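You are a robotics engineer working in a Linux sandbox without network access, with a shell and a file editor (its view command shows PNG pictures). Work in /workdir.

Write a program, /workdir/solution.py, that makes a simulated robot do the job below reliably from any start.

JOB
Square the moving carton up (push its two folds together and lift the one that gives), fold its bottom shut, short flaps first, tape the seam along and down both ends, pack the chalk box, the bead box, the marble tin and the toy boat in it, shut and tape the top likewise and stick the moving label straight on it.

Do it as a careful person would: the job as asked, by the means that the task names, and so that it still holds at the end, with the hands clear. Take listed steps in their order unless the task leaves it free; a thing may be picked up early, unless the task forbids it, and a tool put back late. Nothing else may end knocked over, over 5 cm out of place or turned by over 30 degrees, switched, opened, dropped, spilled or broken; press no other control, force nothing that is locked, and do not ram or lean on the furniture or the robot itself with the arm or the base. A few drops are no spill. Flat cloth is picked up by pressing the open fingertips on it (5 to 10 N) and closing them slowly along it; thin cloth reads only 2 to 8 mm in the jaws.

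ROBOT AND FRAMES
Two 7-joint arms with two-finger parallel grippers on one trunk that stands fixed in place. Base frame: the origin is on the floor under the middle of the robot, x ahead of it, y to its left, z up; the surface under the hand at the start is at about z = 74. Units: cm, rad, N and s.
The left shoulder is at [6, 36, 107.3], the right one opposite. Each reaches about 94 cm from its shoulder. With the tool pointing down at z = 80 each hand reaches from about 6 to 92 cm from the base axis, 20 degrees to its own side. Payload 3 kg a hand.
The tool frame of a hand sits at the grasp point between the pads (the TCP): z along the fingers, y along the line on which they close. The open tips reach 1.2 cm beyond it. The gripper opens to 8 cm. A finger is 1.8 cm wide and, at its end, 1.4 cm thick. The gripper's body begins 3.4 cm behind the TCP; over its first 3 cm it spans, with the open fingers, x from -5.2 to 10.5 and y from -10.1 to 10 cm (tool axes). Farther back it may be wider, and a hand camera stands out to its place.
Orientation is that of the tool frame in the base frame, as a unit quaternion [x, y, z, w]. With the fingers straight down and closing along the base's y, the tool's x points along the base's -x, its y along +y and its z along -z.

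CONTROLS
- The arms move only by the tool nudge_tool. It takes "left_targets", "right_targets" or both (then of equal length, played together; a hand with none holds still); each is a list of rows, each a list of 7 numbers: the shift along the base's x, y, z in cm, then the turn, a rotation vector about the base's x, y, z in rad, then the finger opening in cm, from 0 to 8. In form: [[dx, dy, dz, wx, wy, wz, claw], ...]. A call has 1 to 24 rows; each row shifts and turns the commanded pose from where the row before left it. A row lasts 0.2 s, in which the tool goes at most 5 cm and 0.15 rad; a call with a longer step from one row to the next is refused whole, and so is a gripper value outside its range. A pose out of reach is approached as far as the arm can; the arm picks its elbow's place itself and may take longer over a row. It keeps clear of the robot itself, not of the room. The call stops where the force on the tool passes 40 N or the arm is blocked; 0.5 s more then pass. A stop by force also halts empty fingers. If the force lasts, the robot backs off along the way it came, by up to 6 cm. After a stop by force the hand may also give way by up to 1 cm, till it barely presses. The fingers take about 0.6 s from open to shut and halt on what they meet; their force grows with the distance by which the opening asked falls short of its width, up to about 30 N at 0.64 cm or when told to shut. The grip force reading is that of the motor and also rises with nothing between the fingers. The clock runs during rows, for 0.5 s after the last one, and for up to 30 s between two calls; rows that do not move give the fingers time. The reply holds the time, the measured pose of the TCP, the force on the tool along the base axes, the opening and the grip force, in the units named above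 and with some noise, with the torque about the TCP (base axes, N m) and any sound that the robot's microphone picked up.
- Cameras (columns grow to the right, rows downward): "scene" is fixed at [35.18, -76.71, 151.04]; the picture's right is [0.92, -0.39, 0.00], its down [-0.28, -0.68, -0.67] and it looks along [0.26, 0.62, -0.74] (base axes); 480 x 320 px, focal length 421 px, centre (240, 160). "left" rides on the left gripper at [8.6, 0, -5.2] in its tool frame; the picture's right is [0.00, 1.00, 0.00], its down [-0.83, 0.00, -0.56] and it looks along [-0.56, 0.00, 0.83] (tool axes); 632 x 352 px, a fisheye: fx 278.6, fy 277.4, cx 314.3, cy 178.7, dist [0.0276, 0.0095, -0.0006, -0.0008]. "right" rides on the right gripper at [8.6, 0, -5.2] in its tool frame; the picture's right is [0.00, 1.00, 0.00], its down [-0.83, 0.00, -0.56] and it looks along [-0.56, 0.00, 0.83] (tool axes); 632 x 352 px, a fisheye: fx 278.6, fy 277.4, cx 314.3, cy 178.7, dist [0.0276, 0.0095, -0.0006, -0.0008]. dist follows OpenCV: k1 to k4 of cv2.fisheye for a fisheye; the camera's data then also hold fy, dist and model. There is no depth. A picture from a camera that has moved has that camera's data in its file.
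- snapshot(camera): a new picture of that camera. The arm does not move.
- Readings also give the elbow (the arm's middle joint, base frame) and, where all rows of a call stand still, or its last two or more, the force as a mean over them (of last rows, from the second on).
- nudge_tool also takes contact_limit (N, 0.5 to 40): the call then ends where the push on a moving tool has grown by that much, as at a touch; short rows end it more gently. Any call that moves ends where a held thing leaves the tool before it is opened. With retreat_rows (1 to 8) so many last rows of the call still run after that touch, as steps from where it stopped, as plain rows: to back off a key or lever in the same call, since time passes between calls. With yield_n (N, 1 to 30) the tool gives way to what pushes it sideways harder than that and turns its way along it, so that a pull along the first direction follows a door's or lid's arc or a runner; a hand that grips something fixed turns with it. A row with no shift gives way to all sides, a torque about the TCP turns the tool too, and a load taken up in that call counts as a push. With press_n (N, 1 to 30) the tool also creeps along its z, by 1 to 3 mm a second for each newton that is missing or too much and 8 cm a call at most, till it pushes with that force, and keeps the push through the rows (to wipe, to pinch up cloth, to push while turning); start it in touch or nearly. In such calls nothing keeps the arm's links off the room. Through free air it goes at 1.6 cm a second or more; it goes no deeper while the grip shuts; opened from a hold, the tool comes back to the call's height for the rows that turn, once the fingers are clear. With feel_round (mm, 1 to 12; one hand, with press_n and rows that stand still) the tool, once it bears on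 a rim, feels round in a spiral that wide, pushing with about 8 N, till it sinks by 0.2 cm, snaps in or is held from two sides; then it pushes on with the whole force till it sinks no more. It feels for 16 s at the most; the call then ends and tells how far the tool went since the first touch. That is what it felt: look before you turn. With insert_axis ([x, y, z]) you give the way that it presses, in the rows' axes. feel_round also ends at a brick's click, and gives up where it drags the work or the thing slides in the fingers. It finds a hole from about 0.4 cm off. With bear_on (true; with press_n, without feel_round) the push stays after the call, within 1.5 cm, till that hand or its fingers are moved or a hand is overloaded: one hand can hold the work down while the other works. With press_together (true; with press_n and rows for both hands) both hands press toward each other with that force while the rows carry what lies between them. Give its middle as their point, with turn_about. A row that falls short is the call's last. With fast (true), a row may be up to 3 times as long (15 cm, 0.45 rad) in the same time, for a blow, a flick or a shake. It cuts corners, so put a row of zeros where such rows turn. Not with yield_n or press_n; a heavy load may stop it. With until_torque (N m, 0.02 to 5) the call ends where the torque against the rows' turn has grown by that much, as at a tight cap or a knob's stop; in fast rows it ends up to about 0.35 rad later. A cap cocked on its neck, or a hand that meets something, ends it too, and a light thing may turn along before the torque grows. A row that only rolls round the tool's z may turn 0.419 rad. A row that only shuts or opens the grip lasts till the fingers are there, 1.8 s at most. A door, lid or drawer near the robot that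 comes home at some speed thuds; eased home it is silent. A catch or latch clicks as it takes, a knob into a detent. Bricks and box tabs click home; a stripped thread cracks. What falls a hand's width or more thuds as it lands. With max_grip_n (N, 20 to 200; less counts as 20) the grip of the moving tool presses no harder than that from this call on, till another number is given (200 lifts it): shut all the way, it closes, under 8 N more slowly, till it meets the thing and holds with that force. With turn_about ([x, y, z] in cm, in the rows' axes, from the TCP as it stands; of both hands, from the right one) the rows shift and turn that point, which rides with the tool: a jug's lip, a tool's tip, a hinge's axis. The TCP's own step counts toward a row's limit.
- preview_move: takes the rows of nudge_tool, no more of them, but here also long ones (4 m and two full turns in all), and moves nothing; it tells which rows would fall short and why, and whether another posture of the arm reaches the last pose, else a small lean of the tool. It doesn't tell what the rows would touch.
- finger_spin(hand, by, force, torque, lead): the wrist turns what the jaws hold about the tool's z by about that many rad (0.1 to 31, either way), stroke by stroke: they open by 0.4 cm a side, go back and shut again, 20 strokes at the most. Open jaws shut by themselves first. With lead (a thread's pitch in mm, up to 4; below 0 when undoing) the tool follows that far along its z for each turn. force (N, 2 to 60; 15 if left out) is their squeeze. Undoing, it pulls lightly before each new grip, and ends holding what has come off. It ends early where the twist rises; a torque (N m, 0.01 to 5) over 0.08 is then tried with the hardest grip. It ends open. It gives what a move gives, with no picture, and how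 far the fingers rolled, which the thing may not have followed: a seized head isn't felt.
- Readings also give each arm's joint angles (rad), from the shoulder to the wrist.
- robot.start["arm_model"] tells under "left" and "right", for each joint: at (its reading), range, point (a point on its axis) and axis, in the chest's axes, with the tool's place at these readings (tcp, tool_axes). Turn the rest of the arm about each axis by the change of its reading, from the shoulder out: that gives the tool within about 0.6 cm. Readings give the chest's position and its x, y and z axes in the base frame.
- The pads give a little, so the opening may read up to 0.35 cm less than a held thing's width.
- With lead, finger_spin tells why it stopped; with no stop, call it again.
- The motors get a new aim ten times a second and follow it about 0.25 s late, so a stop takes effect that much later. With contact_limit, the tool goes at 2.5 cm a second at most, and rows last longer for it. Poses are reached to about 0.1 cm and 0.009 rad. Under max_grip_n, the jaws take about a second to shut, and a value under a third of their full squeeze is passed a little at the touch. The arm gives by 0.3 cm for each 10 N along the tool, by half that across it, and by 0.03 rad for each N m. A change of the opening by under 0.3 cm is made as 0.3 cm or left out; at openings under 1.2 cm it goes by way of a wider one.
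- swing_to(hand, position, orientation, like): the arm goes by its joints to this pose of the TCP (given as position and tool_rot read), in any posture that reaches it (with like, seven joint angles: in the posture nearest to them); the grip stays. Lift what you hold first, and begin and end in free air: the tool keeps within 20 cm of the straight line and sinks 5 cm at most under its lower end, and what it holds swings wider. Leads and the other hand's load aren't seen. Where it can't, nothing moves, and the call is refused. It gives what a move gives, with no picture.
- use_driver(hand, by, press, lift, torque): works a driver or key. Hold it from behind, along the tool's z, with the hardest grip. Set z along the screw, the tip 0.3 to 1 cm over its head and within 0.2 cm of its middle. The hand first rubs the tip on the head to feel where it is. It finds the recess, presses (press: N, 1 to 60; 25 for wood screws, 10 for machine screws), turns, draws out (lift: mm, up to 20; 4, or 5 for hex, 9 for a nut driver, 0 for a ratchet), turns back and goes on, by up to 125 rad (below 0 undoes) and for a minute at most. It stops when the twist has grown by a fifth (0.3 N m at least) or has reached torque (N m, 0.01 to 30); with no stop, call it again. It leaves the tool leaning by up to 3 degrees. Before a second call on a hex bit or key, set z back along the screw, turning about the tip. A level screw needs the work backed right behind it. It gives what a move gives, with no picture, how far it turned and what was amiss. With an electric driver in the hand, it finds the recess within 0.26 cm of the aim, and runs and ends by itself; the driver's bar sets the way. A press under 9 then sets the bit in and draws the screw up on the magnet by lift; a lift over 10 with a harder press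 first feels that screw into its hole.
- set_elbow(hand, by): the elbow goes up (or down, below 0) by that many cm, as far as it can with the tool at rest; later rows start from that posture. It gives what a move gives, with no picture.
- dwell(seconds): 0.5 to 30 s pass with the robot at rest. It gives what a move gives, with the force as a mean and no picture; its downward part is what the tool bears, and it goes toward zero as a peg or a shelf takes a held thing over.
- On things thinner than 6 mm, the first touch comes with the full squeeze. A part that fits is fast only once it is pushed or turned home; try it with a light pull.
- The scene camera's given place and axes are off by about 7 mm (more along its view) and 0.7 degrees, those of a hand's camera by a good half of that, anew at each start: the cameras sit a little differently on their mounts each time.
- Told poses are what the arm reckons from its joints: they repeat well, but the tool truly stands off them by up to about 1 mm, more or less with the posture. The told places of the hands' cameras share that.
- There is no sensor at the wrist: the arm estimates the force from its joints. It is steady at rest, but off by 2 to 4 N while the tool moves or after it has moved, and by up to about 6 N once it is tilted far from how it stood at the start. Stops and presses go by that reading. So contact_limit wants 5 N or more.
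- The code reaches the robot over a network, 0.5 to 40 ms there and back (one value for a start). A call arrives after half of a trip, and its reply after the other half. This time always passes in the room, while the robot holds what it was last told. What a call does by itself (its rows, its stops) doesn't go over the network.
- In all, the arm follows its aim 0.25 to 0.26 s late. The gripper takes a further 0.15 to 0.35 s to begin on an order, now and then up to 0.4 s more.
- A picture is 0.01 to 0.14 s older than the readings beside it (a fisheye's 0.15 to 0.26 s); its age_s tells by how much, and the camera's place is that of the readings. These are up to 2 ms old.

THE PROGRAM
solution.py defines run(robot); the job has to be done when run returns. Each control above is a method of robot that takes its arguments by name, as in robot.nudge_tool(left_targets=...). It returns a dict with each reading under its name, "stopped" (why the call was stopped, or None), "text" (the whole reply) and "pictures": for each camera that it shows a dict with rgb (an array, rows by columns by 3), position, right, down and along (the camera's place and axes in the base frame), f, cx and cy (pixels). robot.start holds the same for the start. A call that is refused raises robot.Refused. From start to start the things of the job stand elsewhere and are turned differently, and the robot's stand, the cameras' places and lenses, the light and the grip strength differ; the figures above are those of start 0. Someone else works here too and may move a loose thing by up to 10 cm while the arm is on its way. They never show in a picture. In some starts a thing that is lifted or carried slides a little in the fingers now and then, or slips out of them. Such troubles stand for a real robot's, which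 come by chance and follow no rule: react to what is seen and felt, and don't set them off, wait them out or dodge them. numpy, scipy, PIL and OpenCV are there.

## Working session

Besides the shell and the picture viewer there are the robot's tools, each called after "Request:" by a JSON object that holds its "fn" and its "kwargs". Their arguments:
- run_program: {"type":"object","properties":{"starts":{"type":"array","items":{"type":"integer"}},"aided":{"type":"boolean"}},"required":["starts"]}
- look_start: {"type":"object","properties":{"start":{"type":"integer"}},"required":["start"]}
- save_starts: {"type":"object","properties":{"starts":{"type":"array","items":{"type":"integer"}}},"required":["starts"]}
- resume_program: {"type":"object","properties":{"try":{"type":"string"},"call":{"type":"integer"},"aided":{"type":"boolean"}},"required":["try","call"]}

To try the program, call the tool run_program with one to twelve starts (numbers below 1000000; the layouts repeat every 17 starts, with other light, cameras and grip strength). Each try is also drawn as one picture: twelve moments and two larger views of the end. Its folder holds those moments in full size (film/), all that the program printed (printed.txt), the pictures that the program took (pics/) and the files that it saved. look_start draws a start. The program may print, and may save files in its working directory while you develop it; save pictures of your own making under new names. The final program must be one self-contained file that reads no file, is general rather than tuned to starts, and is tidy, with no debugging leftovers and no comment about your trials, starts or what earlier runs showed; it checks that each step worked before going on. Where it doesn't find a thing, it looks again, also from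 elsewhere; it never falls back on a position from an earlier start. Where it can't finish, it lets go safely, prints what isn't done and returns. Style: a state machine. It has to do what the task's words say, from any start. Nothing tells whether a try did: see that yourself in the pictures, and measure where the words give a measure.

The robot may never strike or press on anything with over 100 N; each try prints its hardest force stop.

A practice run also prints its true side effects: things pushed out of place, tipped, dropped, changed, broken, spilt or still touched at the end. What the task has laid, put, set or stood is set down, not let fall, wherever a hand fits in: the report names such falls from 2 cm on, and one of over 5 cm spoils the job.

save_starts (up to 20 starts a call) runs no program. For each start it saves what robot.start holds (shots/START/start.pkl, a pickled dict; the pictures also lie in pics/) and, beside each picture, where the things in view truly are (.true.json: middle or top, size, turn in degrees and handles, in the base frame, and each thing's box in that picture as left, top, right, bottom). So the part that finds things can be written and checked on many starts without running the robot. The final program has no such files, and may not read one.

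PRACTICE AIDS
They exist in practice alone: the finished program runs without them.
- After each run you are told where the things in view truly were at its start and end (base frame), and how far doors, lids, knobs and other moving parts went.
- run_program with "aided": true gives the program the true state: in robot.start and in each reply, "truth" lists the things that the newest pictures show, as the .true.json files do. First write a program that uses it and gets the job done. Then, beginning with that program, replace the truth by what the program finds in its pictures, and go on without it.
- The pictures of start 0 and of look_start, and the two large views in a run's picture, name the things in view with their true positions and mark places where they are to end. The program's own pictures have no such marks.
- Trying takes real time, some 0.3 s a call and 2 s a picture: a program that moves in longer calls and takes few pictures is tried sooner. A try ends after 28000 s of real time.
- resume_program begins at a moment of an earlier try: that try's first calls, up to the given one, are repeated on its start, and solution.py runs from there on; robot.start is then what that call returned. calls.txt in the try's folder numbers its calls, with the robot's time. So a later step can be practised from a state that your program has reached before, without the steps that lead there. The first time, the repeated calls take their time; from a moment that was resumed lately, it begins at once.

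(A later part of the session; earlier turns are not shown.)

```bash
cd /workdir && sed -n 1,380p src/p_job.py
```

```text
# ---------------------------------------------------------------- the job

def touching(point, axes, edge, opening=0.0):
    """The pose that brings a point of the hand, given in the tool's axes, to a place."""
    return point - axes @ edge, axes, opening


def folding(crease, outward, angle, reach, lean=0.0):
    """Shut fingers against the outside of a flap that is folded inward by an angle from upright.

    Their inner edge is at a reach from the crease. It must not slide toward the flap's end: that drags the carton along.
    """
    along, face = UP * cos(angle) - outward * sin(angle), outward * cos(angle) + UP * sin(angle)
    if angle + lean < 0:
        reach, edge = 7.4, vec(-0.9, 0, reach - 6.2)
    elif angle + lean < 90:
        edge = vec(-0.9, 0, 1.2)
    else:
        reach, edge = reach - 1.8, vec(0.9, 0, 1.2)
    return touching(crease + reach * along + CARD * face, leaning(outward, lean), edge)


def spreading(crease, outward, angle, reach, lean):
    """Shut fingers against the inside of a flap that is bent outward by an angle from upright."""
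    return touching(crease + reach * (UP * cos(angle) + outward * sin(angle)), leaning(outward, lean),
                    vec(0.9 if angle - lean < 90 else -0.9, 0, 1.2))


def clamping(place, height, roll, squeeze, lift=0.0):
    """Both hands' open fingertips against the end walls of a carton that is rolled about its length."""
    rolled, pitch = turn(UP, place.yaw) @ turn(X, roll), np.interp(roll, [30, 150], [44, -45])
    corner = 0.9 * np.sign(pitch)
    return {hand: touching(place(0, 0, height + lift) + rolled @ vec(side * (11 + CARD - squeeze), 0, corner),
                           rolled @ tool(vec(-side * cos(pitch), 0, -sin(pitch)), -UP), vec(-corner, 0, 1.2), 8)
            for hand, side in SIDE.items()}


def together(stages):
    return {hand: [stage[hand] for stage in stages] for hand in HANDS}


SQUARING, BOTTOM, PACKING = "squaring the carton up", "shutting and taping the bottom", "packing the "
TOP, LABELLING = "shutting and taping the top", "sticking the label on"

# After trouble in a state: the hands that draw back, and the state to go on with. Any other state is tried again.
RECOVERY = {state: way for states, way in (
    (("place_flat", "open_up"), (HANDS, "check_flat")),
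    (("check_flat",), (HANDS, "survey")),
    (("stand_up", "square"), (HANDS, "find_carton")),
    (("fold_short", "put_back", "fold_long", "hold_shut", "check_seam", "spread"), (HANDS, "check_open")),
    (("take_gun", "aim_gun", "tape", "return_gun"), ([RIGHT], "take_gun")),
    (("turn_over",), (HANDS, "check_seam")),
    (("take_toy", "pack_toy"), ([LEFT], "check_toy")),
    (("stick_label",), (HANDS, "take_label"))) for state in states}
MOST_VISITS = 10                                        # a visit that ends in trouble counts twice
FLAPS = ((7.5, 90), (11, 180), (7.5, 270), (11, 0))     # how far from the middle each flap's crease is, and which way
SHUT, FOLDED = (90,) * 4, (42, 57)                      # long and short flaps spring back this far

# The way of the gun's roller: along the seam, the height over it, and the handle's tilt. The first wall is met at a
# steep tilt, which keeps the hand's body over the label feeder.
TAB = 4.8
BEFORE_WALL = [(-17, 7, -45), (-17, -TAB, -45), (-13.5, -TAB, -45)]
UP_WALL = [(-2.5, -50), (0, -56), (2, -60)]
OVER_EDGE = [(-12 + 2.2 * share, 2, -60 + 65 * share) for share in np.linspace(0.2, 1, 5)]
ALONG_SEAM = [(-6, 7), (-1, 10), (5, 15), (11, 22)]
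ROUND_EDGE = [(12, 1.2, 30), (13, 1, 45), (13.4, -1.3, 77)]


class Job:
    """Each state is a method that does one step, checks it and returns the name of the next state."""

    def __init__(self, robot):
        self.arms = Arms(robot)
        self.eyes = Eyes(self.arms)
        self.visits, self.toys, self.bottom_up, self.taped = Counter(), list(TOYS), True, False
        self.fold = self.work = self.box = self.gun = self.toy_place = self.held = None
        self.shear, self.flaps = 0, np.zeros(4)
        self.todo = [SQUARING, BOTTOM, *(PACKING + toy.name for toy in TOYS), TOP, LABELLING]

    def step(self, state):
        self.visits[state] += 1
        if self.visits[state] > MOST_VISITS:
            return "give_up"
        try:
            return getattr(self, state)()
        except (Trouble, self.arms.robot.Refused) as trouble:
            print("In %s: %s" % (state, trouble))
        self.visits[state] += 1
        hands, again = RECOVERY.get(state, (HANDS, state))
        self.draw_back(hands)
        return again

    def done(self, part):
        if part in self.todo:
            self.todo.remove(part)
            self.visits.clear()

    def draw_back(self, hands):
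        """Lifts hands clear of the carton. They keep what they carry, and let go of anything else."""
        arms = self.arms
        with suppress(Trouble):
            for hand in hands:
                if hand != arms.load and arms.claw[hand] == 0 and arms.opening(hand) > 0.15:
                    arms.grip({hand: min(8, arms.opening(hand) + 3)}, strict=False)
            back = {hand: withdrawn(arms.aim[hand], 0 if hand == arms.load else 5) for hand in hands}
            arms.move({hand: [pose, raised(pose, max(0, TABLE + RIM[True] + 13 - pose[0][2]) * UP)]
                       for hand, pose in back.items()}, step=2, strict=False)

    @property
    def rim(self):
        """Height of the creases that are uppermost."""
        return RIM[self.bottom_up]

    def over_box(self, hand):
        end = SIDE[hand] * self.box.a
        return self.box(0, 0, RIM[True] + 16) + 12 * end, leaning(end, 8), 8

    def see_box(self, hands, choices=(), shears=()):
        """Measures the standing carton from above. Returns whether it is where it was."""
        self.arms.enter({hand: [self.over_box(hand)] for hand in hands})
        before, guesses = self.box, [(*self.box.values, shear, *self.flaps) for shear in (self.shear, *shears)]
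        self.box, self.shear, self.flaps = self.eyes.box(hands, self.bottom_up, guesses, choices)
        return self.box.near(before, 1.5, 6)

    def confirm_box(self, hands):
        self.eyes.confirm("carton", hands, partial(standing_carton, self.bottom_up), "card",
                          (*self.box.values, self.shear, *self.flaps), (2, 5, 5, 5, 5))

    @staticmethod
    def over_flat(place, height, spread=11):
        """Both hands on a line through the flat carton's middle, the fingertips at a height."""
        return {hand: (place(-SIDE[hand] * spread, 0, height + 1.2), leaning(-place.a), 2) for hand in HANDS}

    def survey(self):
        arms, farther = self.arms, self.visits["survey"] // 2 * vec(-3, 0, 3)
        arms.enter({hand: [(vec(48, 22 * SIDE[hand], 116) + farther, leaning(-X, -12))] for hand in HANDS})
        flat = self.eyes.survey()
        arms.enter({hand: [raised(pose, farther)] for hand, pose in self.over_flat(Place(flat.x - 3, flat.y, -90), 30, 17).items()})
        self.fold = self.eyes.calibrate().moved(a=-18.5)
        return "place_flat"

    def place_flat(self):
        """Slides the flat carton to where a finger fits beside each fold; it may have to push the toys' board aside."""
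        arms, flat, (low, high) = self.arms, self.fold.moved(a=18.5), self.eyes.lane()
        goal = Place(self.eyes.front() + 5, low + 18.5 + np.clip((high - low - 37) / 2, FINGER_ROOM, 5), -90)
        swing, way = np.clip(wrap(goal.yaw - flat.yaw), -90, 90), [flat]
        if abs(swing) > 8:
            turning = Place(goal.x, max(goal.y, low + 23), flat.yaw)
            way += [turning.moved(yaw=angle) for angle in steps(0, swing, 8)]
        if high - goal.y - 18.5 < FINGER_ROOM + 0.5:
            way += [goal, goal.moved(a=-FINGER_ROOM - 0.8)]
        line = [place.moved(yaw=swing - np.clip(swing, -40, 40)) for place in way + [goal]]
        way = together([self.over_flat(place, 0.65) for place in line])
        arms.enter({hand: [raised(way[hand][0], 14 * UP), *way[hand]] for hand in HANDS})
        arms.move(together([self.over_flat(line[0], 2)]))
        arms.move(together([self.over_flat(line[0], 0.65)]), step=0.3)
        arms.move({hand: way[hand][1:] for hand in HANDS}, step=2, angle=0.1, hold=1)
        arms.move(together([self.over_flat(line[-1], 10)]))
        self.fold = goal.moved(a=-18.5)
        return "check_flat"

    def check_flat(self):
        arms, eyes = self.arms, self.eyes
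        arms.enter({hand: [pose] for hand, pose in self.over_flat(self.fold.moved(a=18.5), 24, 19).items()})
        self.fold, self.shear = eyes.lying(HANDS, self.fold)
        fold, (low, high), front = self.fold, eyes.lane(), eyes.front()
        x = max(front + 7.5, 58)
        y = max(low + 17.5, min(-4, high - np.interp(x, [58, 64], [25, 18])))
        self.work = Place(x, y, bearing(vec(x, y, 0) - SHOULDER) + 95 - (x - 55) * 0.15)
        if self.shear > 31:
            return "stand_up"
        if min(high - fold.y, fold.y - 37 - low) > 2 and abs(fold.yaw + 90) < 6 and abs(fold(18.5)[0] - front - 5) < 3:
            return "open_up"
        return "place_flat"

    def open_up(self):
        """Pushes the two folds together, so that the right one rises, and takes it on till the walls are past square.

        The left hand has to lean away from the rising wall; the carton slides right so that it stays off the toys.
        """
        arms, start = self.arms, self.fold
        aside, ahead = max(0, 13.5 - (self.eyes.lane()[1] - start.y)), max(0, 54 - start.x)
        body = np.array([[-4.3, 0, -5.2], [-4.3, 0, -8.7]])

        def poses(angle, squeeze, lower=0.0, share=0.0):
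            at = start.moved(aside * share * np.interp(angle, [30, 55], [0, 1]), ahead * share - 1.3)
            lean = np.clip(angle - 46, 0, 28)
            axes, height = leaning(-at.a, lean), np.interp(angle, [10, 25], [0.25, 0.55]) + 2.3 * sin(lean)
            corners = at.local(at(0, 0, height - CARD) + body @ axes.T)
            fold = CARD * sin(angle) + max(0, *(corners[:, 0] - corners[:, 2] * cos(angle) / sin(angle)))
            right = fold + 22 + 15 * cos(angle) + CARD * sin(angle) + lower * max(0, -cos(angle))
            return (touching(at(squeeze, 0, height), axes, vec(-0.9, 0, 1.2), 5),
                    touching(at(right - squeeze, 0, max(0.4, 0.28 + 15 * sin(angle) - lower)),
                             turn(at.b, 5) @ leaning(-at.a), vec(0.9, 0, 1.2), 5))

        def play(stages, **options):
            arms.move(dict(zip(HANDS, zip(*(poses(*stage) for stage in stages)))), **options)

        def check(least):
            if min(-SIDE[hand] * arms.force(hand) @ start.a for hand in HANDS) < least:
                raise Trouble("a finger missed its fold")

        seat = self.shear if self.shear > 9 else 2
        beside, widest = poses(seat, -0.65, 3 * (seat > 2)), poses(104, 0, 2.4, 1)
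        arms.enter({hand: [raised(beside[i], 14 * UP), beside[i], poses(55, 0, 2.4, 1)[i], widest[i]]
                    for i, hand in enumerate(HANDS)}, 86)
        arms.move({hand: [raised(pose, z * UP) for z in (3, 1.5)] for hand, pose in zip(HANDS, beside)})
        if seat == 2:
            play([(2, -0.65), (2, 0)], step=0.3)
            play([(2, 1.1), (5, 1.1)], step=0.13)
            check(10)
            play([(10, 0.8), (15, 0.55), (25, 0.35), (35, 0.2), (44, 0.1), (35, 0), (25, 0), (14, -0.3), (12, -0.8)], step=0.8)
            seat = 12
        play([(seat, -0.8, 3), (seat, 0.3, 3), (seat + 8, 0.3, 2.6)], step=0.4)
        play([(angle, 0.15, 2.4, np.interp(angle, [seat + 18, 52 + seat / 4], [0, 1])) for angle in steps(seat + 13, 75, 6)], step=0.9)
        play([(angle, 0.2, 2.4, 1) for angle in (80, 85, 90, 95, 100, 104)], step=0.6, hold=6)
        play([(angle, 0, 2.4, 1) for angle in range(100, 49, -10)] + [(44, -0.3, 2.4, 1)], step=1.5)
        self.fold = start.moved(a=0.8 * aside, b=ahead)
        arms.move({hand: [raised(arms.aim[hand], 14 * UP)] for hand in HANDS}, strict=False)
        return "check_flat"

    def pinches(self, hand):
        return self.arms.claw[hand] == 0 and 0.12 < self.arms.opening(hand) < 0.7

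    def pinch(self, hands):
        self.arms.grip({hand: 0 for hand in hands})
        if not all(map(self.pinches, hands)):
            raise Trouble("there is no flap between the fingers")

    def stand_up(self):
        """Takes the upper bottom flap and sets the carton on its top flaps."""
        arms, tube, work, shear = self.arms, self.fold, self.work, self.shear
        crease = tube(11 + 15 * cos(shear) - PINCH, -WALL / 2, CARD * 1.5 + 15 * sin(shear))
        upright = shear + 10.5                          # relieved of their weight, the walls open farther
        end = work(PINCH - 7.5 * cos(upright), -7.675 * sin(upright), self.rim - 0.1)
        swing = wrap(work.yaw + 180 - tube.yaw)

        def holding(point, pitch, yaw=0.0, back=0.0, opening=0):
            tilt = turn(UP, yaw) @ turn(tube.a, -pitch)
            return point - (5.8 + back) * tilt @ tube.b, tilt @ turn(UP, -12) @ tool(tube.b, -tube.a), opening

        pitch = np.interp(shear, [25, 42], [22, 10])
        reach = [holding(crease + height * UP, pitch, 0, back, 5) for height, back in ((12, 5), (0, 5), (0, 0))]
        lift = [holding(crease + 4 * UP, pitch + 10), holding(0.7 * crease + 0.3 * end + 9 * UP, 40),
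                holding(end + 6 * UP, 70, swing / 3), holding(end + 3 * UP, 92, swing)]
        arms.enter({RIGHT: [(work(-24, 6, 38), leaning(-work.a))], LEFT: reach + lift})
        self.box, self.shear, self.flaps = work, upright, np.zeros(4)
        arms.move({LEFT: reach[1:2]}, step=3)
        self.eyes.confirm("carton", [LEFT], lying_carton, "card", (*tube.values, shear), [2])
        arms.move({LEFT: reach[2:]}, step=3)
        self.pinch([LEFT])
        arms.move({LEFT: lift}, step=3, angle=0.12)
        arms.move({LEFT: [holding(end + 0.15 * UP, 90, swing)]}, step=1)
        self.pinch([LEFT])
        return "square"

    def find_carton(self):
        """After a mishap in standing it up, the carton may stand or lie."""
        with suppress(Trouble):
            self.see_box(HANDS, [(-24, 0), (0,)] * 2, (50, 90))
            return "square"
        return "check_flat"

    def square(self):
        """Holds both long flaps, shears the walls past square and back, and bends these flaps outward."""
        arms, hold, free = self.arms, {hand: PINCH for hand in HANDS}, [h for h in HANDS if not self.pinches(h)]
        nearer = np.clip(np.linalg.norm((self.work() - SHOULDER * MIRROR[LEFT])[:2]) - 67, 0, 7)

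        def pinching(hand, box, shear, bend=0.0, opening=0):
            side = SIDE[hand]
            crease = box(side * (hold[hand] - 7.5 * cos(shear)), -side * 7.675 * sin(shear), self.rim - 0.1)
            tilt = turn(box.a, side * bend)
            return crease + 5.8 * tilt @ UP, tilt @ leaning(side * box.a, 12), opening

        def both(stages):
            return {hand: [pinching(hand, self.work.moved(a=nearer * bend / 55), shear, bend) for shear, bend in stages]
                    for hand in HANDS}

        arms.enter({hand: [raised(pinching(hand, self.box, self.shear, 0, 5), 12 * UP + 6 * SIDE[hand] * self.box.a),
                           *both([(70, 0), (90, 55)])[hand]] for hand in free})
        box, shear, _ = self.eyes.box(free, True, [(*self.box.values, self.shear + more, *self.flaps) for more in (0, 5)])
        if LEFT not in free:
            hold[LEFT] = box.local(arms.pose(LEFT)[0])[0] + 7.5 * cos(shear)
        take = {hand: pinching(hand, box, shear, -self.flaps[1 + SIDE[hand]], 5) for hand in free}
        arms.move({hand: [raised(pose, 6 * UP + 1.2 * SIDE[hand] * box.a), pose] for hand, pose in take.items()}, step=3)
        self.pinch(free)
        past = 136 + (shear > 70) * (90 - shear) / 3 if shear < 90 else 50
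        arms.move(both([(s, 0) for s in [*steps(shear, past, 8), past, past, *steps(past, 90, 8)]]), step=2)
        arms.move(both([(90, bend) for bend in (15, 30, 45, 55, 55, 40, 20)]), strict=False)
        arms.grip({hand: 5 for hand in HANDS})
        self.box, self.shear, self.flaps = self.work.moved(a=nearer * 20 / 55), 90, vec(-24, 0, -24, 0)
        arms.move({hand: [withdrawn(arms.aim[hand], 5), self.over_box(hand)] for hand in HANDS}, strict=False)
        return "check_open"

    def check_open(self):
        """Looks how the upper flaps stand, and picks the step that they call for."""
        self.see_box(HANDS, [(-24 if self.bottom_up else -65, 0, *FOLDED)] * 4)
        long, short = self.flaps[::2], self.flaps[1::2]
        if self.bottom_up and max(self.flaps) < 20 and abs(self.shear - 90) > 2 + 2 * self.visits["square"]:
            return "square"
        self.done(SQUARING)
        leeway = 2 if self.visits["fold_long"] or self.visits["spread"] > 2 else 4.5
        if min(short) > -20 and not self.box.near(self.work, leeway, 10) and self.visits["put_back"] < 3:
            return "put_back"
        if self.toys and not self.bottom_up:
            return "spread" if max(self.flaps) > -40 else "take_toy"
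        if min(short) < 30:
            return "spread" if max(long) > 10 else "fold_short"
        return "fold_long"

    def crease(self, flap, along=0.0, height=0.0):
        """A point on a flap's crease, and the way outward from there."""
        half, way = FLAPS[flap]
        outward = heading(self.box.yaw + way)
        return self.box(along, 0, self.rim + height) + half * outward, outward

    def fold_short(self):
        arms, flap = self.arms, {LEFT: 3, RIGHT: 1}

        def at(angle, out=0.0, up=0.0):
            poses, reach = {}, np.interp(angle, [0, 130], [6.3, 5])
            for hand in HANDS:
                crease, outward = self.crease(flap[hand], 0, up - 0.1)
                poses[hand] = folding(crease + out * outward, outward, angle, reach)
            return poses

        first = min(0, *self.flaps[1::2]) - 3
        fold = [at(angle) for angle in [*steps(first, 130, 9), 130, *steps(130, 70, 15)]]
        arms.enter(together([at(first, 2, 7), *fold]))
        arms.move(together([at(first, 2, 3)]))
        self.confirm_box(HANDS)
        arms.move(together([at(first, 2), *fold]), step=1.5)
        arms.move(together([at(70, 5, 10)]))
        self.flaps[1::2] = FOLDED[1]
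        return "check_open"

    def carry(self, first, way, last):
        """Clamps the carton by its end walls and takes it somewhere else; first and last are (place, height, roll)."""
        arms = self.arms

        def carrying(squeeze):
            return together([clamping(place, height, roll, squeeze) for place, height, roll in way])

        near = together([clamping(*first, -6, 16), clamping(*first, -3, 3), clamping(*first, -0.8)])
        arms.enter({hand: near[hand] + carrying(0)[hand] for hand in HANDS})
        arms.move({hand: near[hand][1:2] for hand in HANDS})
        self.confirm_box(HANDS)
        arms.move({hand: near[hand][2:] for hand in HANDS}, hold=2)
        free = arms.force(LEFT) - arms.force(RIGHT)
        for squeeze in (0.35, 0.5, 0.65, 0.8):
            arms.move(together([clamping(*first, squeeze)]), step=0.15, hold=2)
            if (arms.force(LEFT) - arms.force(RIGHT) - free) @ self.box.a / 2 > 11:
                break
        else:
            raise Trouble("the carton is not between the hands")
        arms.move(carrying(squeeze), step=2, angle=0.1)
        arms.move(together([clamping(*last, squeeze), clamping(*last, -0.5)]), step=0.2)
        self.box = last[0]
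        arms.move(together([clamping(*last, -3, 3), clamping(*last, -6, 20)]), strict=False)

    def put_back(self):
        """Returns a carton that has been moved to the place where the arms can tape it."""
        box, work, height = self.box, self.work, 12.5 if self.bottom_up else 7.4
        self.carry((box, height, 180), [(box, height + 1, 180), (work, height + 1, 180)], (work, height, 180))
        return "check_open"

    def straddling(self, height, aside=0.0):
        """The left hand's pose with a finger on each long flap."""
        box = self.box
        return touching(box(8, aside, self.rim + CARD + height), leaning(box.a, 25), vec(0.9, 0, 1.2), 8)

    def fold_long(self):
        """The right hand holds the short flaps till the first long flap covers them; the left ends up holding all."""
        arms, box = self.arms, self.box
        flap = {LEFT: 2, RIGHT: 0}
        first = {hand: min(0, self.flaps[flap[hand]]) - 3 for hand in HANDS}

        def at(hand, angle):
```

```bash
cd /workdir && sed -n 381,720p src/p_job.py
```

```text
            return folding(*self.crease(flap[hand], 6.5 * SIDE[hand]), angle, np.interp(angle, [0, 60, 100], [6.9, 6, 5.6]),
                           np.interp(angle, [0, 60], [0, 28]))

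        def beside(hand, height):
            return raised(at(hand, first[hand]), height * UP - 2 * SIDE[hand] * box.b)

        def holding(height):
            return box(0, 4.3, self.rim + 1.2 + height), leaning(box.b), 8

        arms.enter({LEFT: [beside(LEFT, 7), at(LEFT, 0), at(LEFT, 92)], RIGHT: [holding(14), at(RIGHT, 92)]})
        arms.move({LEFT: [beside(LEFT, 3)], RIGHT: [holding(5)]})
        self.confirm_box(HANDS)
        arms.move({LEFT: [beside(LEFT, 0)], RIGHT: [holding(-0.5)]}, step=1.2)
        arms.move({LEFT: [at(LEFT, angle) for angle in steps(first[LEFT], 65, 9)]}, step=1.2)
        arms.move({RIGHT: [raised(arms.aim[RIGHT], 4 * UP + 1.5 * box.b), raised(holding(10), 4 * box.b),
                           beside(RIGHT, 8), beside(RIGHT, 0)]}, step=3)
        arms.move({LEFT: [at(LEFT, angle) for angle in steps(65, 94, 9)]}, step=1.2)
        arms.move({RIGHT: [at(RIGHT, angle) for angle in steps(first[RIGHT], 94, 9)]}, step=1.2, hold=2)
        arms.move({LEFT: [raised(arms.aim[LEFT], 4 * UP - 2 * box.b),
                          raised(arms.aim[LEFT], 13 * UP - 4 * box.b + 8 * box.a)]}, step=2.5)
        return "hold_shut"

    def hold_shut(self):
        arms, self.flaps, self.taped = self.arms, vec(*SHUT), False
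        arms.enter({LEFT: [self.straddling(13, -1.5), self.straddling(0)]}, TABLE + self.rim + 9)
        arms.move({LEFT: [self.straddling(7.5, -1.5)]})
        arms.move({LEFT: [self.straddling(3, -1.5), self.straddling(1)]}, step=1)
        arms.move({LEFT: [self.straddling(-0.4)]}, step=0.3)
        arms.move({RIGHT: [raised(arms.aim[RIGHT], 3 * UP), raised(arms.aim[RIGHT], 12 * UP - 6 * self.box.a)]},
                  strict=False)
        if not self.see_box([RIGHT], [(-24, 90), (90,)] * 2) or min(self.flaps) < 60:
            raise Trouble("the flaps are not held shut")
        return "take_gun"

    def take_gun(self):
        arms, eyes = self.arms, self.eyes
        if arms.load:
            return "return_gun"

        def grip(place, height=0.0):
            return (*compose(place.pose(eyes.gun_height(place) + height), GUN_GRIP), 7)

        gun = self.gun or Place(eyes.boards["brown"].x - 5, eyes.boards["brown"].y + 5, 0)
        if arms.lost is not None:
            gun = Place(*arms.lost[:2], gun.yaw)
        arms.enter({RIGHT: [grip(gun, 24), grip(gun)]})
        gun = eyes.gun(gun, 26)
        arms.enter({RIGHT: [grip(gun, 24), grip(gun)]})
        posture = arms.joints(RIGHT)
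        arms.move({RIGHT: [withdrawn(grip(gun), 9)]})
        gun = eyes.gun(gun, 20)
        arms.move({RIGHT: [withdrawn(grip(gun), 9), withdrawn(grip(gun), 5)]})
        arms.move({RIGHT: [grip(gun)]}, step=0.5, contact_limit=12)
        eyes.confirm("tape gun", [RIGHT], partial(level, GUN, eyes.gun_height(gun)), "red", gun.values)
        arms.grip({RIGHT: 0}, hold=3)
        if not 1.6 < arms.opening(RIGHT) < 2.8:
            raise Trouble("the tape gun's handle is not between the fingers")
        self.gun = gun if arms.lost is None else self.gun
        arms.load, arms.lost, self.held = RIGHT, None, inverse(GUN_GRIP)
        arms.move({RIGHT: [grip(gun, height)[:2] for height in (1, 4)]}, step=3)
        arms.glide(RIGHT, [grip(gun, height)[:2] for height in (13, 24)], posture)
        self.held = eyes.gun_in_hand()
        return "return_gun" if self.taped else "aim_gun"

    def rolling(self, a, z, tilt):
        """The right hand's pose with the roller over the seam at a height, the gun's handle tilted forward."""
        box = self.box
        axes = turn(box.b, tilt) @ np.column_stack([-UP, -box.a, box.b])
        return compose((box(a, 0, self.rim + CARD + z) - axes @ ROLLER, axes), inverse(self.held))

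    def seam_postures(self):
        """The right arm's postures before the first wall and where the roller comes down on the top."""
        lead, rest = (dense([self.rolling(*stage) for stage in stages], 2.5, 0.1) for stages in (
            [*BEFORE_WALL, *((-12.3, *stage) for stage in UP_WALL), *OVER_EDGE],
            [*((a, 1, tilt) for a, tilt in ALONG_SEAM), *ROUND_EDGE, (12.3, -TAB, 77), (12.4, -TAB, 30)]))
        path = joint_path(RIGHT, lead + rest)
        if path is None:
            raise Trouble("the right arm cannot follow the seam")
        return path[0], path[len(lead) - 1]

    def aim_gun(self):
        self.arms.route(RIGHT, self.seam_postures()[0], max(92, TABLE + self.rim + 4.3), GUN_POINTS)
        self.held = self.eyes.gun_in_hand()
        self.arms.move({RIGHT: [self.rolling(*stage) for stage in BEFORE_WALL[1:]]}, step=3, hold=3)
        return "tape"

    def tape(self):
        """One strip up the first end, along the seam and down the other end, while the left hand holds the carton.

        Once the tape has stuck there is no way back, so a move that ends early does not end the strip.
        """
        arms, box, posture, self.taped = self.arms, self.box, self.seam_postures()[1], True

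        def roll(stages, step=2.0):
            arms.move({RIGHT: [self.rolling(*stage) for stage in stages]}, step, 0.08, 2, False)

        def pressing(b, height):
            return touching(box(6, b, self.rim + CARD + height), leaning(-box.b, 28), vec(0.9, 0, 1.2), 6)

        a = BEFORE_WALL[-1][0] + arms.feel(RIGHT, box.a, 5.5, 2.25) + 0.1
        roll([(a, *stage) for stage in UP_WALL], 0.6)
        arms.glide(RIGHT, [self.rolling(*stage) for stage in OVER_EDGE], posture)
        z = 2 - arms.feel(RIGHT, -UP, 6, 1.75)
        roll([(a, z, tilt) for a, tilt in ALONG_SEAM[:2]], 1)
        arms.move({LEFT: [self.straddling(4), raised(self.straddling(4), 4 * box.a - 5 * box.b), raised(pressing(-11, 3), 2 * box.a)]})
        roll([(a, z, tilt) for a, tilt in ALONG_SEAM[2:]], 1)
        roll(ROUND_EDGE)
        arms.move({LEFT: [pressing(-6.7, 2), pressing(-6.7, 1)]}, strict=False)
        arms.move({LEFT: [pressing(-6.7, -0.6)]}, step=0.3, hold=2, strict=False)
        a, free = ROUND_EDGE[-1][0], [arms.force(RIGHT)]
        for most, z in ((2, -2.5), (0.75, -3.7), (0.5, -TAB)):
            a -= arms.feel(RIGHT, -box.a, 4, most, free)
            roll([(a, z, 77)], 0.6)
        roll([(a + 0.4, -TAB, tilt) for tilt in (60, 45, 35, 28)])
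        roll([(a + 3, -TAB, 28), (20, -4, 28)], 1.5)
        arms.move({LEFT: [pressing(-8, 4), raised(pressing(-20, 10), 14 * box.a)],
                   RIGHT: [self.rolling(20, -4, 28), self.rolling(20, 8, 28)]}, strict=False)
        arms.move({RIGHT: [self.rolling(0, 9, 10)]}, strict=False)
        return "return_gun"

    def return_gun(self):
        arms = self.arms

        def above(height):
            return compose(self.gun.pose(self.eyes.gun_height(self.gun) + height), inverse(self.held))

        arms.enter({RIGHT: [above(22), above(0)]}, TABLE + self.rim + 4, GUN_POINTS)
        posture = arms.joints(RIGHT)
        with suppress(Trouble):
            self.held = self.eyes.gun_in_hand()
        arms.move({RIGHT: [above(3)]}, step=3)
        arms.move({RIGHT: [above(0.05)]}, step=0.4, strict=False, contact_limit=12)
        arms.load = None
        arms.grip({RIGHT: 7})
        arms.move({RIGHT: [withdrawn(arms.aim[RIGHT], 6)]})
        arms.glide(RIGHT, [above(15), above(24)], posture)
        gun = self.eyes.gun(self.gun, 20)
        if not gun.near(self.gun, 3, 15):
            arms.lost = gun()
            raise Trouble("the tape gun is not back in its place")
        return "check_seam" if self.taped else "take_gun"

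    def check_seam(self):
        """A strip that falls short gets another one over it, twice at most."""
        self.see_box(HANDS, [(42, 90), (90,)] * 2)
        bare = self.eyes.untaped(self.box, self.rim + CARD)
        if not bare:
            self.done(BOTTOM if self.bottom_up else TOP)
        else:
            print("No tape is seen on the carton's " + " and ".join(bare))
            if min(self.flaps) < 60:
                return "check_open"
            if self.visits["tape"] < 3:
                return "hold_shut"
            self.visits.clear()
        return "turn_over" if self.bottom_up else "take_label"

    def turn_over(self):
        """Rolls the carton over in the air."""
        box, aloft, work = self.box, Place(self.work.x + 6, self.work.y, 90), self.work
        self.carry((box, 10.6, 0), [(box, 15.6, 0), *((aloft, 21, roll) for roll in range(0, 181, 10)),
                                    (work, 12.4, 180), (work, 8.4, 180)], (work, 7.4, 180))
        self.bottom_up, self.flaps, self.taped = False, np.zeros(4), False
        return "check_open"

    def spread(self):
        """Bends two opposite flaps outward, so that the hand fits in; going together, they keep the carton still."""
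        arms, long = self.arms, max(self.flaps[::2]) > -40
        flap = {LEFT: 2, RIGHT: 0} if long else {LEFT: 3, RIGHT: 1}

        def at(angle, height=0.0):
            return {hand: spreading(*self.crease(flap[hand], 7 * long, height), angle,
                                    np.interp(angle, [0, 90, 130], [5.6, 5, 4.2]), np.interp(angle, [0, 90], [22, 10]))
                    for hand in HANDS}

        first, last = -18 - np.clip(max(self.flaps[list(flap.values())]), 0, 40), 76 if self.bottom_up else 125
        bend, leave = [at(angle) for angle in steps(first, last, 9)], [at(last - 35), at(last - 70), at(last - 85, 9)]
        arms.enter(together([at(first, 9), *bend, *leave]))
        arms.move(together([at(first, 4)]), step=3)
        self.confirm_box(HANDS)
        arms.move(together(bend), step=1.3, hold=1)
        arms.move(together(leave), step=2.5)
        self.flaps[list(flap.values())] = -24 if self.bottom_up else -65
        return "check_open"

    def in_slot(self, toy, height=0.0):
        a, b, z, roll, lean = toy.slot
        return self.box(a, b, z + height), turn(self.box.b, -roll) @ leaning(-self.box.b, -lean)

    def holds(self, toy):
        return abs(self.arms.opening(LEFT) + 0.15 - toy.size[1]) < 0.5

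    def take_toy(self):
        arms, eyes, toy = self.arms, self.eyes, self.toys[0]
        around = eyes.boards["yellow"] if arms.lost is None or self.visits["take_toy"] > 4 else Place(*arms.lost[:2], 0)
        arms.enter({RIGHT: [(self.box(-27, 0, 27), leaning(-self.box.a, 12), 0)],
                    LEFT: [(around(0, 0, 32) - 2 * Y, leaning(Y, -26), 8)]})
        place = eyes.toy(toy, around, 30)

        def over(height, way):
            return (way(0, 0, eyes.floor(way) + toy.grip + height), leaning(way.a, -toy.slot[4]),
                    min(8, toy.size[1] + 2))

        def plan(way):
            return [over(12, way), over(0, way), over(19, way), self.in_slot(toy, 17), self.in_slot(toy)]

        oblong = toy.size[0] > toy.size[1]
        ways = [place.moved(yaw=yaw) for yaw in (0, 180)] if oblong else [Place(place.x, place.y, yaw) for yaw in (45, 90, 135)]
        way = max(ways, key=lambda way: min(0.4, best_ease(LEFT, plan(way))) - abs(wrap(way.yaw - 45)) / 1000)
        arms.enter({LEFT: plan(way)}, 88)
        place = eyes.toy(toy, place, 16)
        way = place.facing(way.yaw, 180 if oblong else 1)
        arms.move({LEFT: [over(9, way), over(4.5, way)]}, step=3)
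        arms.move({LEFT: [over(0, way)]}, step=0.5, contact_limit=12)
        eyes.confirm_toy(toy, place)
        arms.grip({LEFT: 0}, hold=2)
        if not self.holds(toy):
            raise Trouble("the %s is not between the fingers" % toy.name)
        arms.load, arms.lost, self.toy_place = LEFT, None, over(0, way)[:2]
        arms.move({LEFT: [raised(self.toy_place, height * UP) for height in (2, 19)]}, step=3)
        return "pack_toy"

    def pack_toy(self):
        arms, toy = self.arms, self.toys[0]
        arms.enter({LEFT: [self.in_slot(toy, 17), self.in_slot(toy)]}, 90)
        self.box, self.shear, self.flaps = self.eyes.box(HANDS, False, [(*self.box.values, self.shear, *self.flaps)])
        arms.move({LEFT: [self.in_slot(toy, 12), self.in_slot(toy, 8)]}, step=2.5)
        self.confirm_box([RIGHT])
        if arms.move({LEFT: [self.in_slot(toy, 2)]}, step=0.5, strict=False, contact_limit=10):
            arms.move({LEFT: [self.in_slot(toy)]}, step=0.15, strict=False, contact_limit=6)
        if self.box.local(arms.pose(LEFT)[0])[2] > self.rim - 2:
            raise Trouble("the %s does not go into the carton" % toy.name)
        arms.load = None
        arms.grip({LEFT: toy.size[1] + 0.7}, hold=2)
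        arms.move({LEFT: [self.in_slot(toy, 4), self.in_slot(toy, 17)]}, step=2)
        return "check_toy"

    def check_toy(self):
        arms, toy = self.arms, self.toys[0]
        if arms.load and self.holds(toy):
            return "pack_toy"
        arms.load = None
        arms.enter({LEFT: [(self.box(0, 0, 21), leaning(-self.box.b, -22), 8)]})
        if self.eyes.packed(toy, self.box):
            self.done(PACKING + self.toys.pop(0).name)
            arms.lost = None
        return "take_toy" if self.toys else "check_open"

    def nipping(self, place, a, z, pitch, opening=0.0):
        """The right hand's pose with one finger over and one under the label, their tips at a place."""
        return (*compose((place(a, 0, z), turn(UP, place.yaw) @ turn(Y, pitch)), inverse(self.held)), opening)

    def take_label(self):
        """Nips the end that stands out from the feeder, and peels the label off."""
        arms, brown, self.held = self.arms, self.eyes.boards["brown"], inverse(LABEL_GRIP)
        if arms.load:
            return "stick_label"
        guess = Place(brown.x + 7, brown.y - 8, 0)
        arms.enter({RIGHT: [(guess(-8, 0, FEEDER + 9), leaning(X, -35), 4)]})
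        label = self.eyes.label(RIGHT, guess, FEEDER)
        near = [self.nipping(label, NIP - back, FEEDER + z, 46, 4) for back, z in ((7, 7), (4, 0.8), (0, 0.8))]
        peel = [self.nipping(label, NIP + 0.45 * s, FEEDER + 0.8 + 0.83 * s, 46 + s) for s in (2, 6, 11, 16)]
        arms.enter({RIGHT: near + peel}, TABLE + FEEDER + 4)
        arms.move({RIGHT: near[1:2]}, step=1.5)
        self.eyes.confirm("label", [RIGHT], partial(level, LABEL, FEEDER), "label", label.values)
        arms.move({RIGHT: near[2:]}, step=1.5, hold=1)
        arms.grip({RIGHT: 0}, hold=2)
        arms.load = RIGHT
        arms.move({RIGHT: peel + [raised(peel[-1], 6 * UP)]}, step=0.6)
        return "stick_label"

    def dabbing(self, spot, a, height, lean=0.0, opening=3.6):
        return touching(spot(a, 0, self.rim + CARD + height), leaning(spot.a, lean), vec(0.9 * (lean > 0), 0, 1.2), opening)

    def stick_label(self):
        """Lays the free end on a long flap; the left hand holds it there while the right one slides out."""
        arms, top = self.arms, self.rim + CARD
        self.see_box([LEFT])
        spot = self.box.moved(b=3.4)

        def laying(slope, height=0.0, back=0.0, opening=0):
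            length = np.interp(slope, [10, 50], [9.45, 9.55])
            return self.nipping(spot, 5.7 - length * cos(slope) - back, top + length * sin(slope) + height,
                                np.interp(slope, [10, 50], [47, 41]), opening)

        arms.enter({LEFT: [self.dabbing(spot, 12, 11, 20), self.dabbing(spot, 4, 0, 33)],
                    RIGHT: [laying(50, 9), laying(50), laying(11), laying(11, 8, 8)]}, TABLE + top + 14)
        arms.move({RIGHT: [laying(50, 3)]}, step=3, hold=3)
        try:
            self.held = self.eyes.label_in_hand()
        except Trouble:
            arms.load = arms.load if self.visits["stick_label"] < 3 else None
            raise
        self.confirm_box([LEFT])
        arms.move({RIGHT: [laying(50, 1.5), *map(laying, steps(50, 12, 8))]}, step=0.6)
        arms.move({LEFT: [self.dabbing(spot, 6, 3, 33), self.dabbing(spot, 4, 1, 33)]}, step=2)
        arms.move({LEFT: [self.dabbing(spot, 4, -0.3, 33)]}, step=0.25, hold=2)
        arms.load = None
        arms.grip({RIGHT: 1.3}, hold=2)
        arms.move({RIGHT: [laying(12, 0, 3.5, 1.3), laying(12, 2, 5.5, 1.3)]}, step=0.4, strict=False)
        arms.move({RIGHT: [laying(12, 14, 12, 1.3)], LEFT: [self.dabbing(spot, 4, 3, 33)]}, step=2, strict=False)
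        return "press_label"

    def press_label(self):
        self.see_box(HANDS)
        arms, spot = self.arms, self.box.moved(b=3.4)
        arms.enter({LEFT: [self.dabbing(spot, a, height) for a, height in ((4.7, 12), (4.7, 0), (-4.7, 0))],
                    RIGHT: [raised(self.over_box(RIGHT), -14 * spot.a)]})
        arms.move({LEFT: [self.dabbing(spot, 4.7, 2)]})
        for a in np.linspace(4.7, -4.7, 7):
            arms.move({LEFT: [self.dabbing(spot, a, height) for height in (1, 0.6, 0.3, 0, -0.3, -0.3, -0.3, -0.3, 1)]})
        arms.move({LEFT: [self.dabbing(spot, -4, 8)]})
        return "check_label"

    def check_label(self):
        if not self.see_box(HANDS):
            return "press_label"
        if not self.eyes.label(LEFT, self.box, self.rim + CARD).near(self.box.moved(b=3.4), 3, 7):
            print("The label does not lie straight on the top")
            return "give_up"
        self.done(LABELLING)
        return "give_up" if self.todo else None

    def give_up(self):
        """Sets down what is carried, lifts the hands clear and tells what is left."""
        arms = self.arms
        with suppress(Trouble, arms.robot.Refused):
            if arms.load == RIGHT and arms.opening(RIGHT) > 1:
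                self.return_gun()
            elif arms.load == LEFT:
                arms.enter({LEFT: [raised(self.toy_place, 19 * UP), self.toy_place]})
                arms.move({LEFT: [self.toy_place]}, step=0.5, strict=False, contact_limit=8)
                arms.load = None
        self.draw_back(HANDS)
        print("Not done: " + ", ".join(self.todo))
        return None
```

```bash
cd /workdir && ls runs | tail -12 && ls runs/069_start72 | head -30 && ls runs/069_start72/pics | head -8 && cat tmp/t9.py && cat dev/ends.py && cat dev/lib.py | head -60; grep -h "snap" runs/069_start72/log.txt | cut -c1-220
```

```text
068_start61
068_start69
069_start72
069_start73
069_start75
069_start76
069_start79
069_start80
069_start81
069_start83
069_start84
069_start86
011_survey_l.pkl
011_survey_l.png
012_survey_r.pkl
012_survey_r.png
024_survey_l.pkl
024_survey_l.png
025_survey_r.pkl
025_survey_r.png
048_check_flat_l.pkl
048_check_flat_l.png
049_check_flat_r.pkl
049_check_flat_r.png
072_check_flat_l.pkl
072_check_flat_l.png
073_check_flat_r.pkl
073_check_flat_r.png
075_check_flat_l.pkl
075_check_flat_l.png
076_check_flat_r.pkl
076_check_flat_r.png
088_stand_up_l.pkl
088_stand_up_l.png
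101_square_r.pkl
101_square_r.png
111_check_open_l.pkl
111_check_open_l.png
112_check_open_r.pkl
112_check_open_r.png
117_fold_short_l.pkl
117_fold_short_l.png
000_left.json
000_left.png
000_right.json
000_right.png
000_scene.json
000_scene.png
013_left.json
013_left.png
exec(open('/workdir/dev/lib.py').read())
rows=[]
for d in sorted(glob.glob('runs/06[689]_start*')):
    run=os.path.basename(d)
    for state,k in (('take_gun',-1),('aim_gun',0),('return_gun',0)):
        for j,views in visits(run,state):
            if not views: continue
            v=views[k]; t=v.truth.get('red tape gun'); st=v.state
            if not t or not 1.6<st['right_opening']<2.8: continue
            hand=(np.array(st['right_position']),Rotation.from_quat(st['right_tool_rot']).as_matrix())
            g=inverse(compose(hand,inverse(GUN_GRIP))); c=g[0]+g[1]@t['centre']; h=g[0]+g[1]@t['handles'][0]
            pitch=-np.degrees(np.arctan2(c[2]-h[2],c[0]-h[0])); up=h[2]-4.4*np.tan(np.radians(pitch))
            rows.append((run,state,v,hand,(h[0]+4.4,up,pitch)))
pickle.dump([(r,s,v.file,t) for r,s,v,h,t in rows],open('tmp/guns.pkl','wb'))
def held(along, up, pitch): return compose(inverse(GUN_GRIP), (vec(along, 0, up), turn(Y, pitch)))
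ims=[];E=[]
for run,state,v,hand,true in rows:
    fit = settle([Fit(lambda *slip: posed(GUN, compose(hand, held(*slip))), "red", [v], (0, 0, 0),(2, 2, 10), 0.25)],(40,20,8,4))
    e=fit.values-true; side=e[1]-19*np.radians(e[2]); E.append((*e,side))
    if abs(side)>1 or abs(true[2])>4 or abs(true[0])>.8: print(run,state,np.array(true),fit.values,'%.2f'%fit.agreement,'roller side err %.1f'%side); ims.append(draw(v,[fit])[60:,130:500])
E=np.array(E); print(len(E),E.mean(0),E.std(0)); show(ims[:8],4,1)
"""ends.py RUN state : the carton as both cameras last saw it in a state, cropped"""
exec(open('/workdir/dev/lib.py').read())
run,state=sys.argv[1:3]; ims=[]
for d in sorted(glob.glob('runs/%s_start*'%run)):
    vs=list(visits(os.path.basename(d),state))
    k=int(sys.argv[3]) if len(sys.argv)>3 else -1
    if not vs: continue
    j,views=vs[k]; rim=RIM[j.before['bottom_up']]+CARD; row=[]
    L,R=[[v for v in views if v.hand==h][0] for h in HANDS]; res=12; B=j.box
    def patch(v,P): return v.sample(v.raw,v.project(P))
    b=np.arange(8.5,-8.5,-1/res)[:,None,None]
    z=np.arange(-7,0,1/res)[None,:,None]; a=np.arange(-11.35,11.35,1/res)[None,:,None]
    row=[patch(R,B(-11.35,0,rim)+b*B.b+z*UP),patch(R,B(0,0,rim)+b*B.b+a[:,:a.shape[1]//2]*B.a),patch(L,B(0,0,rim)+b*B.b+a[:,a.shape[1]//2:]*B.a),patch(L,B(11.35,0,rim)+b*B.b+z[:,::-1]*UP)]
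    im=np.concatenate(row,1).astype(np.float32); im=np.clip(im*150/np.median(im[...,0]),0,255).astype(np.uint8); cv2.putText(im,d[-2:],(2,14),0,.5,(255,0,0),2); ims.append(im)
show(ims,3,1)
import glob,sys,os,pickle,json
exec(''.join(open(f).read() for f in sorted(glob.glob('/workdir/src/[a-y]_*.py'))))
np.set_printoptions(precision=1, suppress=True, linewidth=220)
def best(hand,poses):
    q=postures(hand,poses[0])
    if not len(q): return -9,None,None
    r,e=follow(hand,q,poses); i=np.argmax(r); return r[i],q[i],e[i]
def rd(f): return pickle.load(open(f,'rb'))
def cams(): return {h:Camera() for h in HANDS}
def view(f,C):
    d=rd(f); n=os.path.basename(f)[:-4]; h=LEFT if (n[-1]=='l' or n[0]=='l') else RIGHT; st=d['state']
    at=lambda h:(np.array(st[h+'_position']),Rotation.from_quat(st[h+'_tool_rot']).as_matrix(),st[h+'_opening']); v=View(C[h],d['pic'],at(h),at(OTHER[h])); v.truth={t['name']:t for t in d['truth'] or []}; v.state=st; v.file=f; v.hand=h; v.raw=d['pic']['rgb']
    return v
def draw(v,fits,k=1):
    im=(v.raw*(.55+.45*v.free[...,None])).astype(np.uint8); im=cv2.resize(im,None,fx=k,fy=k,interpolation=cv2.INTER_CUBIC)
    for f in fits:
        for vv,index,shares,pix,nor,w in f.pairs:
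            if vv is v:
                m=v.project(on_slabs(f.shape(*f.values),index,shares)); ok=(np.linalg.norm(m-pix,axis=1)<2.1)&(w>.25)
                for p,o in zip(m,ok): cv2.circle(im,tuple(int((x+.5)*k*16-8) for x in p),12,(0,255,0) if o else (255,0,0),-1,cv2.LINE_AA,4)
    return im
def layout(s):
    """all that is known of a layout at its start"""
    T={}
    fs=[f for k in range(s%17,400,17) for f in glob.glob('/workdir/shots/%d/pics/*.true.json'%k)]
    for f in fs:
        for t in json.load(open(f))['things']: T[t['name']]=t
    for k in range(s%17,400,17):
        for f in glob.glob('/workdir/runs/*_start%d/[lr][12].pkl'%k)+glob.glob('/workdir/runs/*_start%d/00?_survey*.pkl'%k):
            try:
                for t in rd(f)['truth'] or []: T.setdefault(t['name'],t)
            except Exception: pass
    return T
def show(ims,cols=2,scale=1):
    ims=[cv2.resize(i,None,fx=scale,fy=scale,interpolation=cv2.INTER_AREA if scale<1 else cv2.INTER_CUBIC) for i in ims]
    H=max(i.shape[0] for i in ims); W=max(i.shape[1] for i in ims); out=np.zeros((-(-len(ims)//cols)*H,cols*W,3),np.uint8)
    for k,i in enumerate(ims): out[k//cols*H:k//cols*H+i.shape[0],k%cols*W:k%cols*W+i.shape[1]]=i if i.ndim==3 else i[...,None]
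    cv2.imwrite('/workdir/tmp/m.png',out[...,::-1])
def start_of(f): return int(f.split('_start')[1].split('/')[0])
def runviews(d,pat='*'):
    """views of a run with the cameras as calibrated there"""
    d=glob.glob('/workdir/runs/%s*'%d)[0]; ck=rd(sorted(glob.glob(d+'/ck_*.pkl'))[-1]); C=cams()
    for h in HANDS: C[h].__dict__.update(ck['cams'][h])
    return [view(f,C) for f in sorted(glob.glob(d+'/[0-9]*_%s.pkl'%pat))]
def ortho(v,P,z,ar,br,res=20):
    A,B=np.meshgrid(np.arange(ar[0],ar[1],1/res),np.arange(br[1],br[0],-1/res))
    im=v.sample(v.raw,v.project(P(0,0,z)+A[...,None]*P.a+B[...,None]*P.b)).copy(); ov=im.copy()
    for a in range(int(np.ceil(ar[0])),int(ar[1])+1):
        x=int((a-ar[0])*res); cv2.line(ov,(x,0),(x,9999),(0,255,255),1)
        if a%2==0: cv2.putText(im,str(a),(x+1,10),0,.35,(0,0,255),1); cv2.putText(ov,str(a),(x+1,10),0,.35,(0,0,255),1)
    for b in range(int(np.ceil(br[0])),int(br[1])+1):
        y=int((br[1]-b)*res); cv2.line(ov,(0,y),(9999,y),(0,255,255),1)
        if b%2==0: cv2.putText(im,str(b),(1,y-1),0,.35,(0,0,255),1); cv2.putText(ov,str(b),(1,y-1),0,.35,(0,0,255),1)
    return cv2.addWeighted(im,.8,ov,.2,0)
def job(run,state,k=0):
    ck=rd(sorted(glob.glob('runs/%s/ck_*_%s.pkl'%(run,state)))[k]); un=lambda v:Place(*v[1:]) if isinstance(v,tuple) and len(v)==4 and isinstance(v[0],str) else {k:un(x) for k,x in v.items()} if isinstance(v,dict) else v
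    j=Job.__new__(Job); j.__dict__.update(un(ck['job'])); j.boards=un(ck['eyes'])['boards']; j.ck=ck; return j
num=lambda f:int(os.path.basename(f).split('_')[0 if os.path.basename(f)[0].isdigit() else 1])
def visits(run,state):
    """(job after the state, views taken in it) for each visit of a state"""
#199 263s R[46.3 11.8 106.1] F[-4.1 2.8 -4.0] o2.2 q[-0.5 0.5 1.5 2.3 -2.2 0.8 1.5] heard: snap
#473 618s R[46.4 13.2 98.5] F[-3.7 3.4 -3.6] o2.2 q[-0.3 0.8 1.4 2.3 -2.4 1.1 1.5] heard: snap
```

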